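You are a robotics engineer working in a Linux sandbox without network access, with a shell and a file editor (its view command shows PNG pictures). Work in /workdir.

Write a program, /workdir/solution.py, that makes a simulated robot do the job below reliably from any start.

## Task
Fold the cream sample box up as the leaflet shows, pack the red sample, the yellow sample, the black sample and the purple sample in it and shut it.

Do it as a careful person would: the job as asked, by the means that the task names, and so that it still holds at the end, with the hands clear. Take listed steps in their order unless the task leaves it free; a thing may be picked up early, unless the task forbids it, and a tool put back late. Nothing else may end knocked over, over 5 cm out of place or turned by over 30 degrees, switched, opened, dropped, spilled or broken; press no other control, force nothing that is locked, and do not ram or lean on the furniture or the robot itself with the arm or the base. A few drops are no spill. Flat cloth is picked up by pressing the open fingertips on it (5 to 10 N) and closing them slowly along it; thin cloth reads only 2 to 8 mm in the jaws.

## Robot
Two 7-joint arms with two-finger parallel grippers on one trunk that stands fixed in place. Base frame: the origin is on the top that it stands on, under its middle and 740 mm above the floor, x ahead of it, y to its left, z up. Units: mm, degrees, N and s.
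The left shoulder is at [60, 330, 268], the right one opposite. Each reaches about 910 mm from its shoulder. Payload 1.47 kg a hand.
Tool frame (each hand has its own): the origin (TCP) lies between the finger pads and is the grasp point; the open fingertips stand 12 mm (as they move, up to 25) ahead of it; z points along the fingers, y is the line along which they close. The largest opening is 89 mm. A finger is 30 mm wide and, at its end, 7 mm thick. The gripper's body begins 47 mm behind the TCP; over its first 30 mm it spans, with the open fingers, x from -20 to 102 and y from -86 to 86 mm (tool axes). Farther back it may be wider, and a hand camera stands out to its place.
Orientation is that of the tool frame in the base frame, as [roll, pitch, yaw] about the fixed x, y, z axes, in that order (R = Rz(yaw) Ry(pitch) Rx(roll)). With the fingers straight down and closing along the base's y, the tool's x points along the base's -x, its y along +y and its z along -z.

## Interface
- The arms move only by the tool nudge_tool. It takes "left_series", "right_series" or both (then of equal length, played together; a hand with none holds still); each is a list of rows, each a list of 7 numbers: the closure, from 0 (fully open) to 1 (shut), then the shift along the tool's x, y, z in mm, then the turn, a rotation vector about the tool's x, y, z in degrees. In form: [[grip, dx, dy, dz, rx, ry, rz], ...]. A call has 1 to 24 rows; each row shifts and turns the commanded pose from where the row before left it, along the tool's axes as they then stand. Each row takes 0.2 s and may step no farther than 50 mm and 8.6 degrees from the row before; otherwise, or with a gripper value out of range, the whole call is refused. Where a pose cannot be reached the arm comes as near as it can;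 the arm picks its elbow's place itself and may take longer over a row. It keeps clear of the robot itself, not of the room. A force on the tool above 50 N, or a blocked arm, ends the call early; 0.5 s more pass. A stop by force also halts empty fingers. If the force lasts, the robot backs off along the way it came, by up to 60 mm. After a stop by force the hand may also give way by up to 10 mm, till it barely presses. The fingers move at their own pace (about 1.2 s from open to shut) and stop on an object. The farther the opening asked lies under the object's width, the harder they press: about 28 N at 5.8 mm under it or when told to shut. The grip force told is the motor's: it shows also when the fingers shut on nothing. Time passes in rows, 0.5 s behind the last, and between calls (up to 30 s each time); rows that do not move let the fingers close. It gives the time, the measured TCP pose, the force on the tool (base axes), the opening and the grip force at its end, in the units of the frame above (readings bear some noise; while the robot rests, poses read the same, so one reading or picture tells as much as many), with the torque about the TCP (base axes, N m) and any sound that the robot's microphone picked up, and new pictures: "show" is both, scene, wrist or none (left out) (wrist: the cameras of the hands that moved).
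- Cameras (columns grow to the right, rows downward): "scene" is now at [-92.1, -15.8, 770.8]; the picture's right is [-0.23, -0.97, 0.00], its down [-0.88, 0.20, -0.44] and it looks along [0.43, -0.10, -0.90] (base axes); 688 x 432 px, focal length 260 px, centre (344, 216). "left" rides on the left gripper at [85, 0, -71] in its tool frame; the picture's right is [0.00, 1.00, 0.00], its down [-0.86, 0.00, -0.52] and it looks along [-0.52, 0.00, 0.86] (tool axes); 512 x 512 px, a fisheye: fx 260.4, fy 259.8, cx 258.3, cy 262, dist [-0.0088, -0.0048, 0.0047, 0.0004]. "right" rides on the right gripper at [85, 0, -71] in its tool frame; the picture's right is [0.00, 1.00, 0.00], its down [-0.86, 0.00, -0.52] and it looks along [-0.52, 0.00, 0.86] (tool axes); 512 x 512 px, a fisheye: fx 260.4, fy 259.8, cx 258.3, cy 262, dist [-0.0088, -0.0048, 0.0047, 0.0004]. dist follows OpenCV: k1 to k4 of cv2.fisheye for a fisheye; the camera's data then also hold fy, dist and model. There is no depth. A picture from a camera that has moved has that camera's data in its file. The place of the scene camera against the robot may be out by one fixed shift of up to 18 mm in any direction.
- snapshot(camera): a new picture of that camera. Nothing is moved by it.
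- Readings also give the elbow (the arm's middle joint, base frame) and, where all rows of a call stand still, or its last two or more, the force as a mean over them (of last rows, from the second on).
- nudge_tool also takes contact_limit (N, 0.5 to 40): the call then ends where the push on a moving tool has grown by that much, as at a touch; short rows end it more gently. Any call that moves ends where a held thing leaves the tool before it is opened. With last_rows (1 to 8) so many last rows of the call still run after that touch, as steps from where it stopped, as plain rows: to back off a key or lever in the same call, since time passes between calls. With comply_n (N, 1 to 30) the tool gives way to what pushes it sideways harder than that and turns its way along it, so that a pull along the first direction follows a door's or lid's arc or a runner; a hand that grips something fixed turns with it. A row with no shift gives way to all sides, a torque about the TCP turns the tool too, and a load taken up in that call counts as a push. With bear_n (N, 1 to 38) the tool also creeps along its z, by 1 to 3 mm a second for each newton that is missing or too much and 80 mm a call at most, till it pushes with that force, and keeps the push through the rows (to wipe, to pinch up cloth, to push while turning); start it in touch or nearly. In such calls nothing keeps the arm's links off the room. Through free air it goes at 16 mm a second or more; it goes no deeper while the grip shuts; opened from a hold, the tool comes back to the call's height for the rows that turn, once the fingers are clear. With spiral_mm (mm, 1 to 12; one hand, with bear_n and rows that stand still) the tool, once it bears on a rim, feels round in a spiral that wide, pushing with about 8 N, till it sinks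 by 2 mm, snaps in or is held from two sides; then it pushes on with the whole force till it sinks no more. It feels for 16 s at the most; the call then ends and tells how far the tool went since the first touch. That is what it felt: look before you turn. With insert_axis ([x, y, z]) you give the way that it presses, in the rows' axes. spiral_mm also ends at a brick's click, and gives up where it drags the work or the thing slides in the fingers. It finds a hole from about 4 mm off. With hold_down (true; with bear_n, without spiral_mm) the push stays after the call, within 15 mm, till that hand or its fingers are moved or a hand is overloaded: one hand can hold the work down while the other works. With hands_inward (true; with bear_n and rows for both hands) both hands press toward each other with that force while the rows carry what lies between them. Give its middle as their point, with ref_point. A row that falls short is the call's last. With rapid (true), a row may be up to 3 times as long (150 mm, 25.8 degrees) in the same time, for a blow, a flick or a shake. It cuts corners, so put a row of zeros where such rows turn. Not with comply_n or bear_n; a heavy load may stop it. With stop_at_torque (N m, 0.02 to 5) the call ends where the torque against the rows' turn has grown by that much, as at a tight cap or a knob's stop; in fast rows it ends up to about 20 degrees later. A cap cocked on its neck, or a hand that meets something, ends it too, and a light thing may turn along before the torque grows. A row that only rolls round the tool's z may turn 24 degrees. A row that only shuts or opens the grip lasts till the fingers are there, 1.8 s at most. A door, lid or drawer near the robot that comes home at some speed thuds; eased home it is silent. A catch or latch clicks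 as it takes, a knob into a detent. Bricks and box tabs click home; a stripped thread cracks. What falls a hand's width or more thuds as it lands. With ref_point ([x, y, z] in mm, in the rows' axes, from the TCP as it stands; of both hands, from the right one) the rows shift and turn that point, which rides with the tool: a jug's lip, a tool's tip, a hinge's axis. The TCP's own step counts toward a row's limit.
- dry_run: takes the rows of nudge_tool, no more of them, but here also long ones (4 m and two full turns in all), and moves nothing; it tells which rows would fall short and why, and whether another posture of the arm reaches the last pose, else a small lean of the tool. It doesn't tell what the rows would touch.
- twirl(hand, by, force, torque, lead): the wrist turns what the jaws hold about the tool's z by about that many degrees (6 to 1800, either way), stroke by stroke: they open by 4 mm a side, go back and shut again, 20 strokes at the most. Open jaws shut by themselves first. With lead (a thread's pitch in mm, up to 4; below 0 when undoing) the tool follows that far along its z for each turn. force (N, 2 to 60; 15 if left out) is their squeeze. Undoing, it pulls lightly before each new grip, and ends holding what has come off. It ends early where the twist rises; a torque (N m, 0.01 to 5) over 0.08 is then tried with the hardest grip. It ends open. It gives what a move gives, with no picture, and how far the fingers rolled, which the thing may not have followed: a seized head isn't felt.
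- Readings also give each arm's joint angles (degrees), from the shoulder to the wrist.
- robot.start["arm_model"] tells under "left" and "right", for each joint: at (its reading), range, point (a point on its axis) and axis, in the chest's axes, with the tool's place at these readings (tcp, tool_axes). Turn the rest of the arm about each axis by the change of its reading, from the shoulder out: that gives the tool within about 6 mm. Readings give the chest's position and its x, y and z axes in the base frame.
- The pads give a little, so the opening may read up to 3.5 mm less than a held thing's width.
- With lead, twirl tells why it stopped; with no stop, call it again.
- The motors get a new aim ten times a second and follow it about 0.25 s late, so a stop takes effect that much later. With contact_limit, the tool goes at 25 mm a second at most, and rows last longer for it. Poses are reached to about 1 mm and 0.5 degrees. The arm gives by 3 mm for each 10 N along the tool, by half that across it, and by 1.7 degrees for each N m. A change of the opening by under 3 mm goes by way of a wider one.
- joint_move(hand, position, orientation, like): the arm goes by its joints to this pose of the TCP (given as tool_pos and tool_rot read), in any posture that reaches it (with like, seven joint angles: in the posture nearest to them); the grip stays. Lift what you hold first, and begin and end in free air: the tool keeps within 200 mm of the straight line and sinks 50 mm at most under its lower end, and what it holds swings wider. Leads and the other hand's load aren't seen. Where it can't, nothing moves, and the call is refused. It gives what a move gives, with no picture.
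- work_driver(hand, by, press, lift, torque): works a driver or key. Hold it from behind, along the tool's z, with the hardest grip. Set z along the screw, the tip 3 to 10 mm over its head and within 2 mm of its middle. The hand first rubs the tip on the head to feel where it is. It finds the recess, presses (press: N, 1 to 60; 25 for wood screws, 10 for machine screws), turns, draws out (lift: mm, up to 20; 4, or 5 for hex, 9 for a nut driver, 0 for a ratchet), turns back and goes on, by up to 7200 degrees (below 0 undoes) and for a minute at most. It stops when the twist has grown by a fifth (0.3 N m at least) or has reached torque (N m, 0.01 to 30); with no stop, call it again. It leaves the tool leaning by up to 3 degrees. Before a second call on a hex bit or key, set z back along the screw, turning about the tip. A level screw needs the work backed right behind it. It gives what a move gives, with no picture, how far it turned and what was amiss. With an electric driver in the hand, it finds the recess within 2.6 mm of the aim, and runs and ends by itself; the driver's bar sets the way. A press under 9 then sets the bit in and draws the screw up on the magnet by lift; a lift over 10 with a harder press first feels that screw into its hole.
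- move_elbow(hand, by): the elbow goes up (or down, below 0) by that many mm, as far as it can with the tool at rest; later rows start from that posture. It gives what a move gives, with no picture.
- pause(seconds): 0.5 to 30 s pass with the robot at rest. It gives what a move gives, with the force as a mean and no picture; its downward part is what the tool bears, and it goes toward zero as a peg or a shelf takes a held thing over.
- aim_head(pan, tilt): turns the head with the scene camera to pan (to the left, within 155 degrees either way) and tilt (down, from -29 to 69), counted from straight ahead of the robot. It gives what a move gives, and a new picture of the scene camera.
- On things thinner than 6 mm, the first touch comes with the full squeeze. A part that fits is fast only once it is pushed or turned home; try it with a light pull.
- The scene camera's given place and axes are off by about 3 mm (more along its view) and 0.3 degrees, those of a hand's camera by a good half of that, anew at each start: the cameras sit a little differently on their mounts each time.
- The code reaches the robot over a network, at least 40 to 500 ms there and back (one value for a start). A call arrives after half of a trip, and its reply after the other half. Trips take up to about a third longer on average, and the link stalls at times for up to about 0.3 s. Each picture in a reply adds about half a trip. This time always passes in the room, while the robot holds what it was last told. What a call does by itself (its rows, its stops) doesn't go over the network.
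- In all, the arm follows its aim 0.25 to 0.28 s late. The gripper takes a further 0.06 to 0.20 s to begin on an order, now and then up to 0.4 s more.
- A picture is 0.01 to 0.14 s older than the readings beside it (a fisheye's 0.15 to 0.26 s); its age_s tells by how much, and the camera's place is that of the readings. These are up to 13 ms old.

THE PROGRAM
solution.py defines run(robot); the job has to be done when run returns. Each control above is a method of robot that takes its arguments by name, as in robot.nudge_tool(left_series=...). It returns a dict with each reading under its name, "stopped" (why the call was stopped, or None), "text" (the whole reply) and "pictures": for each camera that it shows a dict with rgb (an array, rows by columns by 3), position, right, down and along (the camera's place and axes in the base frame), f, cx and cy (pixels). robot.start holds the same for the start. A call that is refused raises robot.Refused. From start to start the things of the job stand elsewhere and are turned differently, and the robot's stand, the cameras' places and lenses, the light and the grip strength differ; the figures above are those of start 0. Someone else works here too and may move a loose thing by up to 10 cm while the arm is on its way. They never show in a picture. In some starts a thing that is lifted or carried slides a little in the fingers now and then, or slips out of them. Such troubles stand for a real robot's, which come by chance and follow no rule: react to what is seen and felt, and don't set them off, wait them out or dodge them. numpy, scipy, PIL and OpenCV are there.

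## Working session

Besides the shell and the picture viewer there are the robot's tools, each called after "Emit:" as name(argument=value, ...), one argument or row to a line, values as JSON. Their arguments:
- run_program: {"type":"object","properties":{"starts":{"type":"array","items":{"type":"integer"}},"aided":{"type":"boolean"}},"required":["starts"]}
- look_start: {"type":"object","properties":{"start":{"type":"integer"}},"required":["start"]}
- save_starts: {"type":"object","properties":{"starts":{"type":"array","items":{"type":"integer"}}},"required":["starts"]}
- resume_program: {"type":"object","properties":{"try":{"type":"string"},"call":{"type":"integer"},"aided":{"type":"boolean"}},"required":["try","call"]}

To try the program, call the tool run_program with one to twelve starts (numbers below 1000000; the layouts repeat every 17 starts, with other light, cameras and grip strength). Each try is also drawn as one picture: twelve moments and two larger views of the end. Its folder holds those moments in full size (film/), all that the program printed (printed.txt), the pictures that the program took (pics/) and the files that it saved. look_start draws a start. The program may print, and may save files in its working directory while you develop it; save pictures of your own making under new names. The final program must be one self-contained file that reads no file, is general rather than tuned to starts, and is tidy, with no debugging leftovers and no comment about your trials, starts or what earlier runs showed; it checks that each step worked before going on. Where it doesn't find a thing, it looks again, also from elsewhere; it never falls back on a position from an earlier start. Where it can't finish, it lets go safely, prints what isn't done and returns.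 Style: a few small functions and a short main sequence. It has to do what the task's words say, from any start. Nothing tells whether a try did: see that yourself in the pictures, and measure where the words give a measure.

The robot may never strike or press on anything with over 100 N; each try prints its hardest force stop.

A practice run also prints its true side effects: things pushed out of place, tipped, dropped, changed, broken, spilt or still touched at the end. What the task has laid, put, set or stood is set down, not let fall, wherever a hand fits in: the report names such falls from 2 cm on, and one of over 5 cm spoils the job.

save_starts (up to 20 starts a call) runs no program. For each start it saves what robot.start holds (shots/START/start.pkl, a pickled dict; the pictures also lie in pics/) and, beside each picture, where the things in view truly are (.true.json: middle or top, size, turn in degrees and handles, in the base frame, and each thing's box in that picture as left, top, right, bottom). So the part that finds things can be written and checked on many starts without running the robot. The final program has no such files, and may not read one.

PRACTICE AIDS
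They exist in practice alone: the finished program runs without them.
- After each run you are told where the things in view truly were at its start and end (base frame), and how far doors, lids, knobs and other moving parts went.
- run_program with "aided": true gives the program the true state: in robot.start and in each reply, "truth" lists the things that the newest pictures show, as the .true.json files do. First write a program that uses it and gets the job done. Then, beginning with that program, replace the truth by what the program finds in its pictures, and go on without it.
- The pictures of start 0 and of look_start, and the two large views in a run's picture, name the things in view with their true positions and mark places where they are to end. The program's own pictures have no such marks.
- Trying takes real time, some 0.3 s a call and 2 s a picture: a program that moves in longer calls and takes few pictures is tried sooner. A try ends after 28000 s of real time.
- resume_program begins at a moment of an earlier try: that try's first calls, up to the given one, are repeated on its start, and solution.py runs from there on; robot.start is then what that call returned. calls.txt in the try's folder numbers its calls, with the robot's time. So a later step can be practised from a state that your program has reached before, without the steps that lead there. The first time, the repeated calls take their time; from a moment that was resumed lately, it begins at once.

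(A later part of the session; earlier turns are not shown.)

```bash
cd /workdir/dev; ls -la; cat runs 2>/dev/null; tail -60 ../runs/060_start7/log.txt
```

```text
total 64
drwxr-xr-x 2 agent agent  4096 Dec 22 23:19 .
drwxr-xr-x 7 agent agent  4096 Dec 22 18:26 ..
-rw-r--r-- 1 agent agent  3163 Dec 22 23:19 exp.py
-rw-r--r-- 1 agent agent  1603 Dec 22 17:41 lib0.py
-rw-r--r-- 1 agent agent  3200 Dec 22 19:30 lib1.py
-rw-r--r-- 1 agent agent  1582 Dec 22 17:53 lib2.py
-rwxr-xr-x 1 agent agent   107 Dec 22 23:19 mk
-rw-r--r-- 1 agent agent  1499 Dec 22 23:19 model.py
-rw-r--r-- 1 agent agent 12560 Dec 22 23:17 ops.py
-rw-r--r-- 1 agent agent  1100 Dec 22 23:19 t1.py
-rw-r--r-- 1 agent agent  1082 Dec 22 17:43 util.py
    l [443.8, 47.6, 52.7] [179.9, 16.8, 173.9] F[0.7, 0.2, 0.0] g0.0 q[46.4, 13.2, -9.7, 138.8, -25.4, 15.1, -125.1]
    r [593.2, 12.4, 103.1] [174.0, 0.0, -96.1] F[-0.2, 0.3, 0.7] g0.0 q[40.4, 44.0, -13.3, 74.2, 13.8, 68.0, 120.6]
    | left joints allow a turn about the tool's z of: [60.0, -360.0]
    | hardest press of base, trunk or arm so far: 58 N
    | stops so far: 3
#5 nudge_tool {'left_series': 2} t=596.4 STOP=None
    l [444.2, 46.8, 30.3] [180.0, 16.8, 173.8] F[-0.5, 1.7, 6.4] g0.0 q[46.9, 17.2, -10.8, 138.3, -27.7, 11.5, -122.7]
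    r [593.2, 12.4, 103.2] [174.0, 0.0, -96.1] F[0.6, 0.2, 0.4] g0.0 q[40.4, 44.0, -13.3, 74.2, 13.8, 68.0, 120.6]
    | left joints allow a turn about the tool's z of: [70.0, -360.0]
    | hardest press of base, trunk or arm so far: 58 N
    | stops so far: 3
#6 nudge_tool {'left_series': 3, 'bear_n': 35, 'hold_down': True} t=597.8 STOP=None
    l [447.8, 44.6, 29.7] [-179.7, 16.7, 173.8] F[-10.9, 5.5, 32.2] g0.0 q[45.5, 17.8, -9.5, 137.5, -27.0, 11.6, -123.7]
    r [593.2, 12.3, 103.4] [174.1, 0.0, -96.1] F[0.0, 0.1, -0.3] g0.0 q[40.4, 44.0, -13.3, 74.2, 13.8, 68.0, 120.6]
    | left joints allow a turn about the tool's z of: [70.0, -360.0]
    | hardest press of base, trunk or arm so far: 58 N
    | stops so far: 3
#7 nudge_tool {'right_series': 3} t=600.0 STOP=None
    l [448.7, 44.3, 29.8] [-179.3, 16.7, 173.7] F[-9.7, 6.4, 34.7] g0.0 q[44.7, 17.8, -8.9, 137.6, -26.7, 11.1, -124.3]
    r [563.2, 30.9, 29.6] [175.4, 0.1, -96.8] F[-0.7, -1.0, -0.4] g53.6 q[44.0, 45.8, -12.4, 84.2, 14.7, 55.0, 122.9]
    | right joints allow a turn about the tool's z of: [60.0, -330.0]
    | hardest press of base, trunk or arm so far: 58 N
    | stops so far: 3
#8 nudge_tool {'right_series': 7} t=602.2 STOP=None
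    l [448.8, 44.2, 29.8] [-179.3, 16.7, 173.7] F[-10.1, 6.1, 34.1] g0.0 q[44.7, 17.9, -8.9, 137.5, -26.7, 11.1, -124.3]
    r [551.6, 33.0, 24.2] [176.3, 0.3, -96.8] F[10.5, 0.4, -0.6] g56.6 q[45.5, 44.2, -12.5, 88.2, 14.7, 51.7, 123.5]
    | right joints allow a turn about the tool's z of: [70.0, -340.0]
    | hardest press of base, trunk or arm so far: 58 N
    | stops so far: 3
#9 nudge_tool {'right_series': 23} t=607.6 STOP=None
    l [448.5, 43.6, 30.2] [-179.4, 18.3, 173.5] F[-13.9, 7.7, 34.0] g0.0 q[48.4, 17.9, -12.8, 138.1, -30.0, 9.4, -120.7]
    r [530.6, 34.0, 53.2] [175.6, -0.2, -96.9] F[7.5, 0.4, -6.4] g52.4 q[47.3, 39.0, -13.1, 91.9, 13.8, 54.1, 125.2]
    | right joints allow a turn about the tool's z of: [70.0, -340.0]
    | hardest press of base, trunk or arm so far: 58 N
    | stops so far: 3
#10 nudge_tool {'right_series': 10} t=609.8 STOP=None
    l [449.5, 43.7, 29.8] [-179.2, 16.8, 173.7] F[-9.5, 6.5, 33.2] g0.0 q[44.8, 17.9, -9.0, 137.5, -26.8, 11.0, -124.2]
    r [605.9, 27.1, 69.3] [160.2, 0.1, -96.6] F[1.1, 0.2, -0.5] g0.1 q[30.7, 71.8, -7.5, 29.0, 18.1, 96.0, 123.2]
    | right hand out of reach, approached as far as the arm can: row 6 (row 6: the arm is stretched; short by 7.0 mm and 2.0 degrees)
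    | right joints allow a turn about the tool's z of: [50.0, -310.0]
    | hardest press of base, trunk or arm so far: 58 N
    | stops so far: 3
#11 nudge_tool {'right_series': 19} t=614.4 STOP=None
    l [449.6, 43.6, 29.8] [-179.2, 16.9, 173.7] F[-8.6, 5.7, 32.2] g0.0 q[44.8, 18.0, -9.1, 137.5, -26.8, 10.9, -124.1]
    r [528.4, 35.5, 26.9] [158.3, -0.2, -96.6] F[-0.7, -0.3, 2.6] g0.1 q[37.9, 52.4, -7.7, 71.6, 20.1, 74.9, 120.4]
    | right joints allow a turn about the tool's z of: [60.0, -330.0]
    | hardest press of base, trunk or arm so far: 58 N
    | stops so far: 3
#12 pause {'seconds': 5} t=620.2 STOP=None
    l [449.8, 43.5, 29.8] [-179.2, 16.9, 173.7] F[-7.7, 4.8, 32.3] g0.0 q[44.8, 18.0, -9.1, 137.4, -26.8, 10.9, -124.1]
    r [528.6, 35.4, 26.9] [158.3, -0.2, -96.6] F[0.7, 1.2, 2.8] g0.1 q[37.9, 52.4, -7.7, 71.6, 20.1, 74.9, 120.4]
    | hardest press of base, trunk or arm so far: 58 N
    | stops so far: 3
#13 nudge_tool {'right_series': 7} t=623.1 STOP=None
    l [449.8, 43.5, 29.8] [-179.2, 16.9, 173.7] F[-8.0, 5.7, 32.4] g0.0 q[44.9, 18.0, -9.1, 137.4, -26.9, 10.9, -124.0]
    r [565.6, 29.9, 80.0] [158.3, -0.2, -96.6] F[0.1, 0.5, -0.3] g0.1 q[34.5, 56.5, -7.9, 55.3, 18.9, 87.0, 121.7]
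    | right joints allow a turn about the tool's z of: [60.0, -320.0]
    | hardest press of base, trunk or arm so far: 58 N
    | stops so far: 3
#14 snapshot {'camera': 'right'} t=None STOP=None
```

```bash
cd /workdir/dev; cat mk; for f in lib0.py lib1.py lib2.py exp.py; do echo "#### $f"; cat $f; done
```

```text
#!/bin/sh
cd /workdir/dev; cat lib0.py lib1.py lib2.py model.py exp.py ops.py t1.py > ../solution.py; date
#### lib0.py
import numpy as np, cv2, time
from scipy.spatial.transform import Rotation as Rot

def rpy2R(rpy): return Rot.from_euler('xyz', rpy, degrees=True).as_matrix()
def R2rpy(R): return Rot.from_matrix(R).as_euler('xyz', degrees=True).tolist()
def unit(v):
    v=np.asarray(v,float); return v/np.linalg.norm(v)
def frame(z,x):
    z=unit(z); x=unit(np.asarray(x,float)-z*np.dot(x,z)); return np.column_stack([x,np.cross(z,x),z])
def project(cam,P):
    P=np.atleast_2d(np.asarray(P,float))-np.asarray(cam['position'])
    x,y,z=P@np.asarray(cam['right']),P@np.asarray(cam['down']),P@np.asarray(cam['along'])
    if cam.get('model')=='fisheye':
        r=np.hypot(x,y); th=np.arctan2(r,z); k=cam['dist']
        d=th*(1+k[0]*th**2+k[1]*th**4+k[2]*th**6+k[3]*th**8)/np.maximum(r,1e-9)
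        return np.column_stack([cam['cx']+cam['f']*x*d,cam['cy']+cam['fy']*y*d])
    return np.column_stack([cam['cx']+cam['f']*x/z,cam['cy']+cam['f']*y/z])
def rays(cam,uv):
    uv=np.atleast_2d(np.asarray(uv,float))
    a=(uv[:,0]-cam['cx'])/cam['f']; b=(uv[:,1]-cam['cy'])/cam.get('fy',cam['f'])
    if cam.get('model')=='fisheye':
        d=np.hypot(a,b); th=d.copy(); k=cam['dist']
        for _ in range(6): th=d/(1+k[0]*th**2+k[1]*th**4+k[2]*th**6+k[3]*th**8)
        s=np.sin(th)/np.maximum(d,1e-9); v=np.column_stack([a*s,b*s,np.cos(th)])
    else: v=np.column_stack([a,b,np.ones_like(a)])
    v=v@np.array([cam['right'],cam['down'],cam['along']])
    return v/np.linalg.norm(v,axis=1)[:,None]
def on_plane(cam,uv,z=0):
    v=rays(cam,uv); p=np.asarray(cam['position'],float)
    return p+v*((z-p[2])/v[:,2])[:,None]
#### lib1.py

def T(R,p):
    M=np.eye(4);M[:3,:3]=R;M[:3,3]=p;return M
def RZ(a): return Rot.from_euler('z',a,degrees=True).as_matrix()
def RX(a): return Rot.from_euler('x',a,degrees=True).as_matrix()
def RY(a): return Rot.from_euler('y',a,degrees=True).as_matrix()
def tipz(g):
    a=np.radians(40.15-48.7*g); return 12+55*np.cos(a)-42.04
def gap_of(g):
    return 2*(9+55*np.sin(np.radians(40.15-48.7*g)))
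class Rig:
    def __init__(s,robot):
        s.robot=robot;s.r=robot.start
        s.grip={h:float(np.clip(1-s.r[h+'_finger_gap']/89,0,1)) for h in('left','right')}
        for h in s.grip:
            if s.grip[h]>0.97:s.grip[h]=1.0
            if s.grip[h]<0.03:s.grip[h]=0.0
        s.cmd={h:s.pose(h) for h in('left','right')}
    def pose(s,h): return T(rpy2R(s.r[h+'_tool_rot']),s.r[h+'_tool_pos'])
    def force(s,h): return np.array(s.r[h+'_force'])
    def rows(s,h,path,step,turn):
        cur=s.cmd[h];out=[];g=s.grip[h]
        for item in path:
            M,g1=(item if isinstance(item,tuple) else (item,g))
            if M is None:M=cur
            rv=Rot.from_matrix(cur[:3,:3].T@M[:3,:3]).as_rotvec();d=M[:3,3]-cur[:3,3]
            n=max(1,int(np.ceil(max(np.linalg.norm(d)/step,np.degrees(np.linalg.norm(rv))/turn)-1e-6)))
            for k in range(n):
                out.append([float(g+(g1-g)*(k+1)/n)]+(cur[:3,:3].T@d/n).tolist()+np.degrees(rv/n).tolist())
                cur=T(cur[:3,:3]@Rot.from_rotvec(rv/n).as_matrix(),cur[:3,3]+d/n)
            g=g1
        return out,cur,g
    def go(s,left=None,right=None,step=40,turn=8,**kw):
        rows={};end={}
        for h,p in(('left',left),('right',right)):
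            if p is not None:
                rows[h],end[h],s.grip[h]=s.rows(h,p if isinstance(p,list) else [p],step,turn)
        n=max(len(v) for v in rows.values())
        for h,v in rows.items(): v+= [[v[-1][0]]+[0]*6]*(n-len(v))
        for i in range(0,n,24):
            s.r=s.robot.nudge_tool(**{h+'_series':v[i:i+24] for h,v in rows.items()},**kw)
            if s.r['stopped']:break
        for h in rows: s.cmd[h]=s.pose(h) if (s.r['stopped'] or 'bear_n' in kw or np.linalg.norm(s.force(h))<2.0) else end[h]
        if s.r['stopped'] and 'passed its limit' in s.r['stopped']: raise RuntimeError(s.r['stopped'])
        return s.r['stopped']
    def jump(s,h,M,like=None):
        kw={} if like is None else {'like':list(like)}
        s.r=s.robot.joint_move(hand=h,position=M[:3,3].tolist(),orientation=R2rpy(M[:3,:3]),**kw);s.cmd[h]=M.copy()
    def snap(s,c):
        r=s.robot.snapshot(camera=c);s.truth=r.get('truth');return r['pictures'][c]
    def angles(s,tr=None):
        tr=tr or s.truth
        return {t['name'][17:] or 'box':(t['now'] if 'now' in t else (t['centre'],t['yaw'],t['tilt'])) for t in tr if t['name'].startswith('cream') and 'centre' in t}
    def say(s,h,B=np.eye(4),tag=''):
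        M=np.linalg.inv(B)@s.pose(h);C=np.linalg.inv(B)@s.cmd[h]
        print(tag,h[0],'t',s.r['time'],'p',M[:3,3].round(1),'err',(M-C)[:3,3].round(1),'F',(B[:3,:3].T@s.force(h)).round(1),'gap',s.r[h+'_finger_gap'],s.r['stopped'] or '')
def box_truth(tr):
    t={x['name']:x for x in tr}['cream sample box'];return T(RZ(t['yaw']),t['centre'][:2]+[0])
#### lib2.py

class Kin:
    def __init__(s,start,h):
        m=start['arm_model'][h];c=np.array(start['chest position'])
        s.at=np.array(m['at']);s.lim=np.array(m['range']);s.pt=np.array(m['point'])+c
        s.ax=np.array([unit(a) for a in m['axis']]);s.M=T(frame(m['tool_axes'][2],m['tool_axes'][0]),np.array(m['tcp'])+c)
        s.K=[np.array([[0,-a[2],a[1]],[a[2],0,-a[0]],[-a[1],a[0],0]]) for a in s.ax]
        s.sign=1 if h=='right' else -1
    def fk(s,q):
        R=np.eye(3);p=np.zeros(3);P=[];A=[]
        for i,d in enumerate(np.radians(q-s.at)):
            P.append(R@s.pt[i]+p);A.append(R@s.ax[i]);K=s.K[i]
            Ri=np.eye(3)+np.sin(d)*K+(1-np.cos(d))*K@K
            p=p+R@(s.pt[i]-Ri@s.pt[i]);R=R@Ri
        return T(R,p)@s.M,np.array(P),np.array(A)
    def ik(s,M,q,ref=None,n=60):
        q=np.array(q,float)
        for it in range(n):
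            F,P,A=s.fk(q)
            e=np.r_[(M[:3,3]-F[:3,3])/300,Rot.from_matrix(M[:3,:3]@F[:3,:3].T).as_rotvec()]
            J=np.vstack([np.cross(A,F[:3,3]-P).T/300,A.T]);Ji=J.T@np.linalg.inv(J@J.T+1e-3*np.eye(6))
            dq=Ji@e
            if it<n-10: dq+=(np.eye(7)-Ji@J)@np.radians(np.array([0,0,-q[2],0,0,0,0]))*0.3
            q=np.clip(q+np.degrees(dq*min(1,0.4/max(np.abs(dq).max(),1e-9))),s.lim[:,0]+3,s.lim[:,1]-3)
        return q,np.linalg.norm(e)*300
    def natural(s,M):
        d=M[:3,3]-M[:3,2]*250-s.pt[0];a=np.degrees(np.arctan2(d[1],d[0]))*s.ax[0][2]
        sols=[s.ik(M,[a,10,0,130,0,50,j]) for j in(0,-110,110)]
        return min(sols,key=lambda t:t[1]*10+abs(t[0][6])*0.05+abs(t[0][4])*0.1)
#### exp.py

np.set_printoptions(suppress=True,linewidth=150)
class Exp(Rig):
    def __init__(s,robot,B=None):
        super().__init__(Logged(robot));s.K=None;s.B=B
        s.K={h:Kin(robot.start if 'arm_model' in robot.start else MODEL,h) for h in('left','right')}
    def P(s,p,z=(0,0,-1),x=(0,1,0),tip=23.5,off=(0,0)):
        R=frame(z,x);return s.B@T(R,np.array(p)-R@np.array([off[0],off[1],tip]))
    def nat(s,h,M):
        q,e=s.K[h].natural(M);s.jump(h,M,q)
        if e>1 or s.r['stopped']:print('JUMP',q.round(),e,s.r['stopped'])
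    def st(s,h,tag='',keys=None,cam=None):
        M=np.linalg.inv(s.B)@s.pose(h);C=np.linalg.inv(s.B)@s.cmd[h]
        a=''
        if cam: s.snap(cam);a=s.angles()
        elif s.r.get('truth'): a=s.angles(s.r['truth'])
        if a and keys is not None: a=' '.join(f"{''.join(w[0] for w in k.split())}={v}" for k,v in sorted(a.items()) if any(x in k for x in keys))
        st=s.r['stopped'] or ''
        snd=[l for l in s.r['text'].split('\n') if 'sound' in l or 'click' in l]
        print(tag,h[0],(M[:3,3]+M[:3,2]*23.5).round(1),'e',(M-C)[:3,3].round(1),'F',(s.B[:3,:3].T@s.force(h)).round(1),a,st[:90],*snd)
    def hold(s,h,n):
        s.go(**{h:[s.cmd[h]]*3},bear_n=n,hold_down=True)
    def find(s,tr=None):
        tr=tr or s.r.get('truth') or s.truth
        L={'left side':(-86.5,0),'right side':(86.5,0),'front wall':(0,-66.5),'back wall':(0,66.5)}
        t={x['name']:x for x in tr};b=t['cream sample box'];a=[];w=[]
        for k,v in L.items():
            if 'cream sample box '+k in t: a.append(v);w.append(t['cream sample box '+k]['pivot'][:2])
        a.append((0,0));w.append(b['centre'][:2]);a=np.array(a,float);w=np.array(w,float)
        yaw=b['yaw']
        if len(a)>3:
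            A=a-a.mean(0);W=w-w.mean(0);yaw=np.degrees(np.arctan2((A[:,0]*W[:,1]-A[:,1]*W[:,0]).sum(),(A*W).sum()))
        R=RZ(yaw);s.B=T(R,np.r_[w.mean(0)-R[:2,:2]@a.mean(0),0]);return s.B
    def A(s,tag='',cam='scene'):
        s.snap(cam);a=s.angles();b=a.pop('box',None)
        print(tag,b,' '.join(f"{''.join(w[0] for w in k.split())}={v:.0f}" for k,v in sorted(a.items()) if abs(v)>0.9))

class Logged:
    def __init__(s,robot):
        s._r=robot;s.start=robot.start;s.Refused=robot.Refused;s._f=open('log.txt','w');s._n=0
    def __getattr__(s,name):
        def call(**kw):
            s._n+=1
            short={k:(len(v) if k.endswith('series') else v) for k,v in kw.items()}
            try: r=getattr(s._r,name)(**kw)
            except s.Refused as e:
                s._f.write(f'#{s._n} {name} {short} REFUSED {e}\n');s._f.flush();raise
            s._f.write(f'#{s._n} {name} {short} t={r.get("time")} STOP={r.get("stopped")}\n')
            if name!='snapshot':
                for h in('left','right'):
                    if h+'_tool_pos' in r: s._f.write(f"    {h[0]} {r[h+'_tool_pos']} {r[h+'_tool_rot']} F{r[h+'_force']} g{r[h+'_finger_gap']} q{r[h+'_joint angles']}\n")
                for l in r['text'].split('\n'):
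                    if l.strip() and not l.startswith(('left_','right_','time','chest','head')): s._f.write('    | '+l[:400]+'\n')
            s._f.flush();return r
        return call
```

```bash
cd /workdir/dev; for f in ops.py t1.py; do echo "#### $f"; cat $f; done
```

```text
#### ops.py

UP=np.array([0,0,1.])
def cs(d): return np.array([np.cos(np.radians(d)),np.sin(np.radians(d))])
def padder(g,o,u,xdir,tilt=10,grip=0.6,gap=36.3,side=1):
    o=np.array([o[0],o[1],1.5]);u=np.array([u[0],u[1],0.]);t=np.radians(tilt)
    z=-UP*np.cos(t)-u*np.sin(t);R=frame(z,xdir);sg=np.sign(R[:,1]@u)*side
    return lambda a,b:g.P(o+u*a+UP*b,z,xdir,tipz(grip),(0,sg*gap/2))
def flap(g,h,o,u,L,xdir,over=150,top=55,i0=4,i1=6,tilt=10,grip=0.6,gap=36.3,rr=28,keys=None,step=6,split=False):
    Q=padder(g,o,u,xdir,tilt,grip,gap)
    g.go(**{h:[(Q(L+6,40),grip),Q(L+6,5)]})
    g.go(**{h:[Q(L+6,-1.3)]},step=3);g.st(h,'down',keys)
    path=[Q(L,-1.3)]+[Q(*((L-np.interp(d,[0,20,top],[i0,i1,3]))*cs(d)+[0,-1.3])) for d in np.arange(0,top+1,5)]
    g.go(**{h:path},step=step);g.st(h,'lifted',keys,cam=h)
    if over>top:
        path=[Q(a,b) for a,b in np.linspace((L-3)*cs(top)+[0,-1.3],(1.5,rr),6)[1:]]
        path+=[Q(*(rr*cs(a)+1.5*cs(a-90))) for a in np.linspace(90,over,8)[1:]]
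        g.go(**{h:path},step=step);g.st(h,'folded',keys,cam=h)
    return Q
def ear(g,h,sx,sy,z,xdir,over=140,r=38,zt=14,a0=-50,dwell=5,keys=None):
    R=frame(z,xdir);o=np.array([86.5*sx,63.2*sy,zt])
    def A(a):
        c,s=cs(a);d=np.array([-sx*s,sy*c,0]);n=np.array([sx*c,sy*s,0])
        sup=15*abs(n@R[:,0])+8*abs(n@R[:,1])+1.5
        return o+r*d+sup*n
    g.go(**{h:[(g.P(A(a0)+[0,0,50],z,xdir),1)]});g.go(**{h:[g.P(A(a0),z,xdir)]},step=20)
    g.go(**{h:[g.P(A(a),z,xdir) for a in np.linspace(a0,30,7)[1:]]},step=12);g.st(h,'ear30',keys,cam=h)
    g.go(**{h:[g.P(A(a),z,xdir) for a in np.linspace(30,over,10)[1:]]},step=12)
    g.r=g.robot.pause(seconds=dwell);g.st(h,'earmax',keys,cam=h)
    g.go(**{h:[g.P(A(a),z,xdir) for a in np.linspace(over,60,5)[1:]]+[g.P(A(60)+[0,0,55],z,xdir)]},step=25);g.st(h,'earrest',keys,cam=h)
def grip_for(gap): return (40.15-np.degrees(np.arcsin((gap/2-9)/55)))/48.7
def chain(t1,t2,r,off=0):
    a=t1+t2
    return 45*cs(t1)+6.8*cs(t1+t2/2)+r*cs(a)+off*cs(a-90)
FK=['box','front','side','wall top','inner']
def front_lift(g,h,xdir):
    def Q(a,b,t,gap=50):
        gr=grip_for(gap+2) if gap>3 else 1
        return (padder(g,(0,-66.5),(0,-1),xdir,t,gr,gap)(a,b),gr)
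    g.go(**{h:[Q(103,40,2)]});g.go(**{h:[Q(103,4,2)]},step=20)
    path=[Q(103,-2,4),Q(96,-2,4),Q(93,-1.8,4)]+[Q(*((48.5,-1.3)+(48-i)*cs(a)),t) for a,i,t in((4,5,0.5),(8,6,-2.5),(14,6.5,-3),(20,7,-2),(28,7.5,0),(36,7.5,2),(45,7.5,4),(55,7.5,6),(65,7,7))]
    g.go(**{h:path},step=9);g.st(h,'pass1',FK,cam=h)
    g.go(**{h:[Q(80,42,7),Q(100,30,7),Q(102,1,7)]},step=20);g.st(h,'back',FK,cam=h)
    g.go(**{h:[Q(49.5+47*cs(a)[0]+d,47*cs(a)[1]-m,7) for a,m,d in((14,10,0),(25,11,0),(35,12,0),(45,13,0),(55,14,0),(65,15,1),(75,17,2),(85,20,3))]},step=10);g.st(h,'pass2',FK,cam=h)
    g.go(**{h:[Q(53,22,4,25),Q(52.5,22,0,3),(None,1),(None,1)]},step=10);g.st(h,'pinched',FK,cam=h)
    g.go(**{h:[Q(*(chain(a,0,0)*0+45*cs(a)+6.8*cs(a+20-a/6)+19*cs(90+t)+(1.5-1.5*cs(a)[0],0)),-t,3) for a,t in zip(np.linspace(8,92,9),np.linspace(0,12,9))]},step=10)
    g.r=g.robot.pause(seconds=2);g.st(h,'over',FK,cam=h)
    g.go(**{h:[Q(30,75,0,40),Q(50,80,7,50),Q(50,115,7,50)]},step=15);g.st(h,'rest',FK,cam=h)
def front_crease(g,h,xdir):
    C=lambda a,b:(padder(g,(0,-66.5),(0,-1),xdir,12,1,0)(a,b),1)
    g.go(**{h:[C(62,110),(None,1),(None,1)]});g.go(**{h:[C(62,50)]},step=20)
    g.go(**{h:[C(a,b) for a,b in((32,52),(12,60),(-4,61),(-12,56))]},step=9);g.st(h,'flat',FK,cam=h)
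    g.go(**{h:[C(-13,50),C(-14,41)]},step=4);g.r=g.robot.pause(seconds=2);g.st(h,'press',FK,cam=h)
    g.go(**{h:[C(-13,60),C(15,75),C(30,85)]},step=15);g.st(h,'rest',FK,cam=h)
def front_roll(g,h,xdir):
    def I(p,gap,tilt):
        gr=grip_for(gap+2);return (padder(g,(0,-66.5),(0,-1),xdir,tilt,gr,gap+7,side=-1)(*p),gr)
    g.go(**{h:[I((35,80),40,15),I((25,68),40,15)]},step=15)
    g.go(**{h:[I(chain(a,b,r,5),40,15) for a,b,r in((65,70,28),(85,75,28),(92,90,27))]},step=8);g.st(h,'flat',FK,cam=h)
    g.go(**{h:[I(chain(91,b,r,5),gap,t) for b,r,gap,t in((105,27,40,13),(120,27,36,10),(135,28,30,7),(150,30,24,4),(162,33,17,2))]},step=5);g.st(h,'down',FK,cam=h)
    g.go(**{h:[(g.P((0,-63,12),(0,0,-1),xdir),grip_for(11)),(None,grip_for(11)),(None,grip_for(11))]},step=5);g.st(h,'light',FK,cam=h);print(g.r[h+'_finger_gap'])
    g.go(**{h:[(g.P((0,-63,6),(0,0,-1),xdir),grip_for(7)),(None,grip_for(7)),(None,grip_for(7))]},step=3);g.st(h,'pinch',FK,cam=h);print(g.r[h+'_finger_gap'])
    g.go(**{h:[(None,0.6),(None,0.6),(None,0.6),g.P((0,-63,80),(0,0,-1),xdir)]},step=20);g.st(h,'free',FK,cam=h)
def chain3(fw,wt,tot,r,off=1.5):
    return 45*cs(fw)+6.8*cs(fw+wt)+r*cs(fw+tot)+off*cs(fw+tot-90)
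def roll2(g,h,xdir,fw=89,wt=48,r=25):
    def S(t,cam=None): g.st(h,t,['front','side','wall top','inner'],cam=cam);print('   gap',g.r[h+'_finger_gap'],g.r[h+'_finger_force'])
    def I(p,gap,tilt):
        gr=grip_for(gap+2);return (padder(g,(0,-66.5),(0,-1),xdir,tilt,gr,gap,side=-1)(*p),gr)
    W=lambda y,z:g.P((0,y,z),(0,0,-1),xdir)
    g.go(**{h:[I((62,100),40,12),I((50,78),40,12),I((30,74),40,12)]},step=15)
    g.go(**{h:[I(chain3(a,wt,b,r,o),40,12) for a,b,o in((60,85,6),(70,85,3),(80,85,1.5),(fw,90,1.5))]},step=8);S('flat')
    g.go(**{h:[I(chain3(fw,wt,b,r),gap,t) for b,gap,t in((105,38,11),(120,35,9),(135,30,6),(150,23,3))]},step=5);S('150')
    g.go(**{h:[I(chain3(fw,wt,b,r),gap,t) for b,gap,t in((160,18.5,1),(170,14.5,0),(180,10,0))]},step=3);S('180',h)
    g.go(**{h:[W(-63.5,23)]},step=2);S('down1')
    g.go(**{h:[W(-63.5,18)]},step=2);S('down2')
    g.go(**{h:[(None,1)]});S('hard')
    g.go(**{h:[W(-63.5,12)]},step=2);S('down3',h)
    g.go(**{h:[(None,0.6)]});g.go(**{h:[W(-63,80)]},step=20);S('free',h)
def roll3(g,h,xdir,fw=88,wt=42,x0=0,pre=((45,15,40,36),(65,20,50,36),(85,25,60,37),(89,35,75,38))):
    def S(t,cam=None): g.st(h,t,['front','side','wall top','inner'],cam=cam);print('   gap',g.r[h+'_finger_gap'],g.r[h+'_finger_force'])
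    def I(p,gap,tilt):
        gr=grip_for(gap+2);return (padder(g,(x0,-66.5),(0,-1),xdir,tilt,gr,gap,side=-1)(*p),gr)
    def J(b,r,t):
        p=chain3(fw,wt,b,r);return I(p,(45*cs(fw)[0]+1.5-p[0])/cs(t)[0],t)
    W=lambda y,z:g.P((0,y,z),(0,0,-1),xdir)
    g.go(**{h:[I((62,110),50,15),I(chain3(*pre[0],12),50,15)]},step=20)
    g.go(**{h:[I(chain3(a,w,b,r,5),50,15) for a,w,b,r in pre]+[J(90,38,15)]},step=8);S('flat')
    g.go(**{h:[J(*a) for a in((105,36,12),(120,33,9),(135,28,6))]},step=5);S('135')
    g.go(**{h:[J(*a) for a in((150,24,3),(165,21,1))]},step=3);S('165')
    g.go(**{h:[J(180,20,0)]},step=3);S('180',h)
def side(g,h,sx,xdir=(0,1,0),n=18):
    k=['left side','left front'] if sx<0 else ['right side','right front']
    Q=flap(g,h,(86.5*sx,0),(sx,0),45,xdir,over=0,keys=k,tilt=7)
    A=lambda a,rr=30:Q(*(rr*cs(a)+1.5*cs(a-90)))
    g.go(**{h:[Q(1.5,30)]+[A(a) for a in(100,112,125,138)]},step=8);g.st(h,'138',k)
    C=lambda a,b:(g.P((sx*(86.5+a),0,b+1.5),(-0.1*sx,0,-1),xdir),1)
    g.go(**{h:[A(115),A(90),Q(15,34),C(22,52),(None,1),C(22,36)]},step=15);g.st(h,'off',k)
    g.go(**{h:[C(*(37*cs(a)+o*cs(a-90))) for a,o in((90,7),(110,6),(130,4),(145,2.5),(160,2))]},step=10);g.st(h,'160',k)
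    g.go(**{h:[C(-35,8),C(-35,4)]},step=3);g.st(h,'press',k)
    g.r=g.robot.pause(seconds=4);g.st(h,'max',k,cam=h)
    g.go(**{h:[C(*(37*cs(a)+o*cs(a-90))) for a,o in((150,4),(120,8),(85,9))]+[C(15,70)]},step=20);g.st(h,'rest',k,cam=h)
def nudge_side(g,h,sx,xdir=(0,1,0)):
    k=['left side','left front'] if sx<0 else ['right side','right front']
    C=lambda a,b:(g.P((sx*(86.5+a),0,b+1.5),(-0.1*sx,0,-1),xdir),1)
    g.go(**{h:[C(25,65),C(25,28)]},step=25);g.go(**{h:[C(6,28)]},step=6);g.st(h,'push',k)
    g.go(**{h:[C(20,28),C(20,65)]},step=25);g.st(h,'rest',k,cam=h)
def raise_flap(g,h,o,u,L,xdir,k,over=135,tilt=7,m=12):
    Q=padder(g,o,u,xdir,tilt,0.6,36.3)
    g.go(**{h:[(Q(L+6,40),0.6),Q(L+6,5)]})
    path=[Q(L+6,1.5),Q(L+6,-1.3),Q(L,-1.3)]+[Q(*((L-np.interp(d,[0,20,60],[4,6,4]))*cs(d)+[0,-1.3])) for d in np.arange(0,61,6)]
    g.go(**{h:path},step=6);g.st(h,'pass1',k)
    g.go(**{h:[Q(L*0.85,L*0.8),Q(L+8,L*0.6),Q(L+8,2)]},step=20);g.st(h,'back',k)
    E=lambda a:Q(*(L*cs(a)+1.5*cs(a-90)-m*cs(90-tilt)))
    A=lambda a:Q(*((L-m)*cs(a)+1.5*cs(a-90)))
    g.go(**{h:[E(a) for a in(21,31,41,51,61,72,83)]+[A(a) for a in np.arange(96,over+1,13)]},step=10);g.st(h,'pass2',k)
    return Q,A
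def side(g,h,sx,xdir=(0,1,0),n=18):
    k=['left side','left front'] if sx<0 else ['right side','right front']
    Q,A=raise_flap(g,h,(86.5*sx,0),(sx,0),45,xdir,k,over=123)
    C=lambda a,b:(g.P((sx*(86.5+a),0,b+1.5),(-0.1*sx,0,-1),xdir),1)
    g.go(**{h:[A(100),A(75),Q(24,30),Q(26,50),C(35,52),(None,1),C(33,30)]},step=15);g.st(h,'off',k)
    g.go(**{h:[C(*(36*cs(a)+o*cs(a-90))) for a,o in((70,9),(90,7),(110,6),(130,4),(145,2.5),(160,2))]},step=10);g.st(h,'160',k)
    g.go(**{h:[C(-35,8),C(-35,4)]},step=3);g.st(h,'press',k)
    g.r=g.robot.pause(seconds=4);g.st(h,'max',k,cam=h)
    g.go(**{h:[C(*(36*cs(a)+o*cs(a-90))) for a,o in((150,4),(120,8),(85,9))]+[C(15,70)]},step=20);g.st(h,'rest',k,cam=h)
def closed_flap(g,h,o,u,L,xdir,k,over=160,tilt=7,m=12,dwell=5,deep=3):
    Q=padder(g,o,u,xdir,tilt,1,-13)
    g.go(**{h:[(Q(L+6,40),1),Q(L+6,5)]})
    path=[Q(L+6,1.5),Q(L+6,-1.3),Q(L,-1.3)]+[Q(*((L-np.interp(d,[0,20,60],[4,6,4]))*cs(d)+[0,-1.3])) for d in np.arange(0,61,6)]
    g.go(**{h:path},step=6);g.st(h,'pass1',k)
    g.go(**{h:[Q(L*0.85,L*0.8),Q(L+8,L*0.6),Q(L+8,2)]},step=20);g.st(h,'back',k)
    E=lambda a:Q(*(L*cs(a)+1.5*cs(a-90)-m*cs(90-tilt)))
    A=lambda a,o=1.5:Q(*((L-m)*cs(a)+o*cs(a-90)))
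    g.go(**{h:[E(a) for a in(21,31,41,51,61,72,83)]+[A(a) for a in np.arange(96,140,13)]},step=10);g.st(h,'pass2',k)
    g.go(**{h:[A(a) for a in np.linspace(135,over,4)[1:]]+[A(over,1.5-deep)]},step=5);g.st(h,'over',k)
    g.r=g.robot.pause(seconds=dwell);g.st(h,'max',k)
    g.go(**{h:[A(a,3) for a in(150,130,110,90,75)]+[Q(12,L+20)]},step=20);g.st(h,'rest',k,cam=h)
def seek(g,h,Q,L,u):
    g.go(**{h:[(Q(L+9,40),0.6),Q(L+9,5)]})
    ub=g.B[:3,:3]@np.r_[u,0]
    for d in(4,8,12):
        g.go(**{h:[Q(L+9,1),Q(L+9,-1.3),Q(L-d,-1.3)] if d==4 else [Q(L-d,-1.3)]},step=5)
        f=g.force(h)@ub;sh=(g.pose(h)-Q(L,-1.3))[:3,3]@ub
        print('seek',d,round(f,1),round(sh,1),g.force(h)[2],g.pose(h)[2,3]-Q(L,-1.3)[2,3])
        if f>5:break
    g.B=g.B.copy();g.B[:3,3]+=ub*sh
def fold_flap(g,h,o,u,L,xdir,k,over=160,tilt=7,m=12,dwell=5,deep=3):
    Q=padder(g,o,u,xdir,tilt,0.6,36.3)
    seek(g,h,Q,L,u)
    path=[Q(*((L-np.interp(d,[0,20,60],[4,6,4]))*cs(d)+[0,-1.3])) for d in np.arange(0,61,6)]
    g.go(**{h:path},step=6);g.st(h,'pass1',k)
    C=padder(g,o,u,xdir,tilt,1,-13)
    g.go(**{h:[Q(L*0.85,L*0.8),Q(L+8,L*0.8),(C(L+12,L*0.8),1),C(L+12,L*0.6),C(L+8,2)]},step=15);g.st(h,'back',k)
    E=lambda a:C(*(L*cs(a)+1.5*cs(a-90)-m*cs(90-tilt)))
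    A=lambda a,o=1.5:C(*((L-m)*cs(a)+o*cs(a-90)))
    g.go(**{h:[E(a) for a in(21,31,41,51,61,72,83)]+[A(a) for a in np.arange(96,140,13)]},step=10);g.st(h,'pass2',k)
    g.go(**{h:[A(a) for a in np.linspace(135,over,4)[1:]]+[A(over,1.5-deep)]},step=5);g.st(h,'over',k)
    g.r=g.robot.pause(seconds=dwell);g.st(h,'max',k)
    g.go(**{h:[A(a,3) for a in(150,130,110,90,75)]+[C(12,L+20)]},step=20);g.st(h,'rest',k,cam=h)
def fold2(g,h,o,u,L,xdir,k,over=160,m=11,dwell=5,deep=2,N=11,t2=22):
    Q=padder(g,o,u,xdir,4.5,0.4,53.5);ub=g.B[:3,:3]@np.r_[u,0]
    g.go(**{h:[(Q(L+10,40),0.4),Q(L+10,5)]})
    d=8
    for n in range(4):
        g.go(**{h:([Q(L+10,-4),Q(L+9,-4)] if n==0 else [])+[Q(L-d,-4)]},step=5)
        f=g.force(h)@ub;sh=(g.pose(h)-Q(L,-2))[:3,3]@ub
        print('seek',d,round(f,1),round(sh,1),g.force(h)[2],(g.pose(h)-Q(L,-1.5))[2,3])
        if f>N-1 or n==3:break
        d+=min(6,(N+0.5-f)/1.4)
    sh+=0.2*f;g.B=g.B.copy();g.B[:3,3]+=ub*sh;i=d+sh;print('i',i)
    path=[Q(*((L-np.interp(d,[0,35,70],[i,i,4]))*cs(d)+[0,-1.3])) for d in np.r_[np.arange(-2.5,36,2.5),np.arange(39,72,5)]]
    g.go(**{h:path},step=6);g.st(h,'pass1',k)
    C=padder(g,o,u,xdir,t2,1,-8)
    g.go(**{h:[Q(L*0.85,L*0.8),Q(L+8,L*0.8+3),Q(L+8,L+8),(C(L+22,L+8),1),(None,1),C(L+12,L*0.6),C(L+8,4)]},step=20);g.st(h,'back',k)
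    E=lambda a:C(*(L*cs(a)+1.5*cs(a-90)-m*cs(83)))
    A=lambda a,o=1.5:C(*((L-m)*cs(a)+o*cs(a-90)))
    g.go(**{h:[E(a) for a in(26,33,41,51,61,72,83)]+[A(a) for a in np.arange(96,140,13)]+[A(a) for a in np.linspace(135,over,4)[1:]]+[A(over,1.5-deep)]},step=10);g.st(h,'over',k)
    g.r=g.robot.pause(seconds=dwell);g.st(h,'max',k)
    g.go(**{h:[A(a,3) for a in(150,130,110,90,75)]+[C(12,L+20)]},step=20);g.st(h,'rest',k,cam=h)
#### t1.py
def run(robot):
    g=Exp(robot);g.snap('scene');g.find(g.truth);P=g.P;X=(1,0,0);Y=(0,1,0);h='right'
    g.grip['right']=1;g.grip['left']=1;Z=(0,0.3,-1)
    g.go(left=[P((-60,135,100),(0.15,-0.1,-1),(-1,0,0))]);g.nat('left',P((0,148,100),Z,(0,-1,0)));g.go(left=[P((0,148,30),Z,(0,-1,0))]);g.go(left=[P((0,148,5),Z,(0,-1,0))],step=20);g.hold('left',35);g.st('left','hold',['box'])
    g.find()
    fold2(g,'right',(0,234.1),(0,1),37.5,X,['flap'],over=172,deep=2);g.st('left','hold',['box'])
    if g.angles().get('lid flap',0)<30:return
    g.cmd['left']=g.pose('left')
    g.go(left=[P((0,148,100),Z,(0,-1,0))]);g.nat('left',P((-130,188,110),(0.1,0,-1)));print(g.r['left_elbow'],g.r['left_joint angles'])
    g.go(right=[P((20,185,80),(-0.3,0,-1),X)])
    g.go(right=[P((20,185,5),(-0.3,0,-1),X)],step=20);g.hold('right',35)
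    g.snap('scene');g.find(g.truth)
    fold2(g,'left',(-82,188),(-1,0),37.5,Y,['left lid'],over=152,deep=1,t2=12)
    g.cmd['right']=g.pose('right')
    g.go(right=[P((20,185,80),(-0.3,0,-1),X),P((150,175,120),(-0.2,0,-1),X)],left=[P((-130,175,120),(0.2,0,-1))]);g.A('end')
```

```bash
cd /workdir; ls runs/060_start7 runs/060_start7/pics runs/060_start7/film | head -60; cat runs/060_start7/printed.txt; ls start0 start0/pics
```

```text
runs/060_start7:
calls.txt
film
film.png
log.txt
pics
printed.txt
solution.py

runs/060_start7/film:
00_586s.png
01_586s.png
02_586s.png
03_586s.png
04_586s.png
05_587s.png
06_587s.png
07_620s.png
08_620s.png
09_620s.png
10_624s.png
11_624s.png

runs/060_start7/pics:
382_scene.json
382_scene.png
383_scene.json
383_scene.png
397_right.json
397_right.png
hold l [  2.8 152.    7.2] e [0. 0. 0.] F [ -4.3 -11.4  32.2] b=([308.0, 61.0, 2.0], -97.0, 0) 
seek 8 10.4 -1.4 -0.6 0.7476546617654272
i 8.671080511379632
pass1 r [  0.9 221.8  29.8] e [ 0.8  2.5 -1.6] F [-1.3  7.4 -6.4] lf=12.8 
back r [ -1.1 291.2  47.2] e [0. 0. 0.] F [-0.3  1.1 -0.5] lf=12.8 
over r [ -0.3 212.5   5.1] e [-0.4  0.6  1.1] F [ 0.4 -0.7  2.6] lf=10.1 
max r [ -0.2 212.7   5.1] e [-0.3  0.8  1.1] F [-1.3  0.6  2.8] lf=10.1 
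rest r [  0.9 250.1  58.2] e [0. 0. 0.] F [-0.5  0.  -0.3] lf=10.1 
hold l [  1.1 149.    7.3] e [0.9 2.1 0.1] F [-4.7 -8.6 32.4] b=([310.0, 60.0, 2.0], -97.0, 0) 
start0:
pics

start0/pics:
000_left.json
000_left.png
000_right.json
000_right.png
000_scene.json
000_scene.png
```

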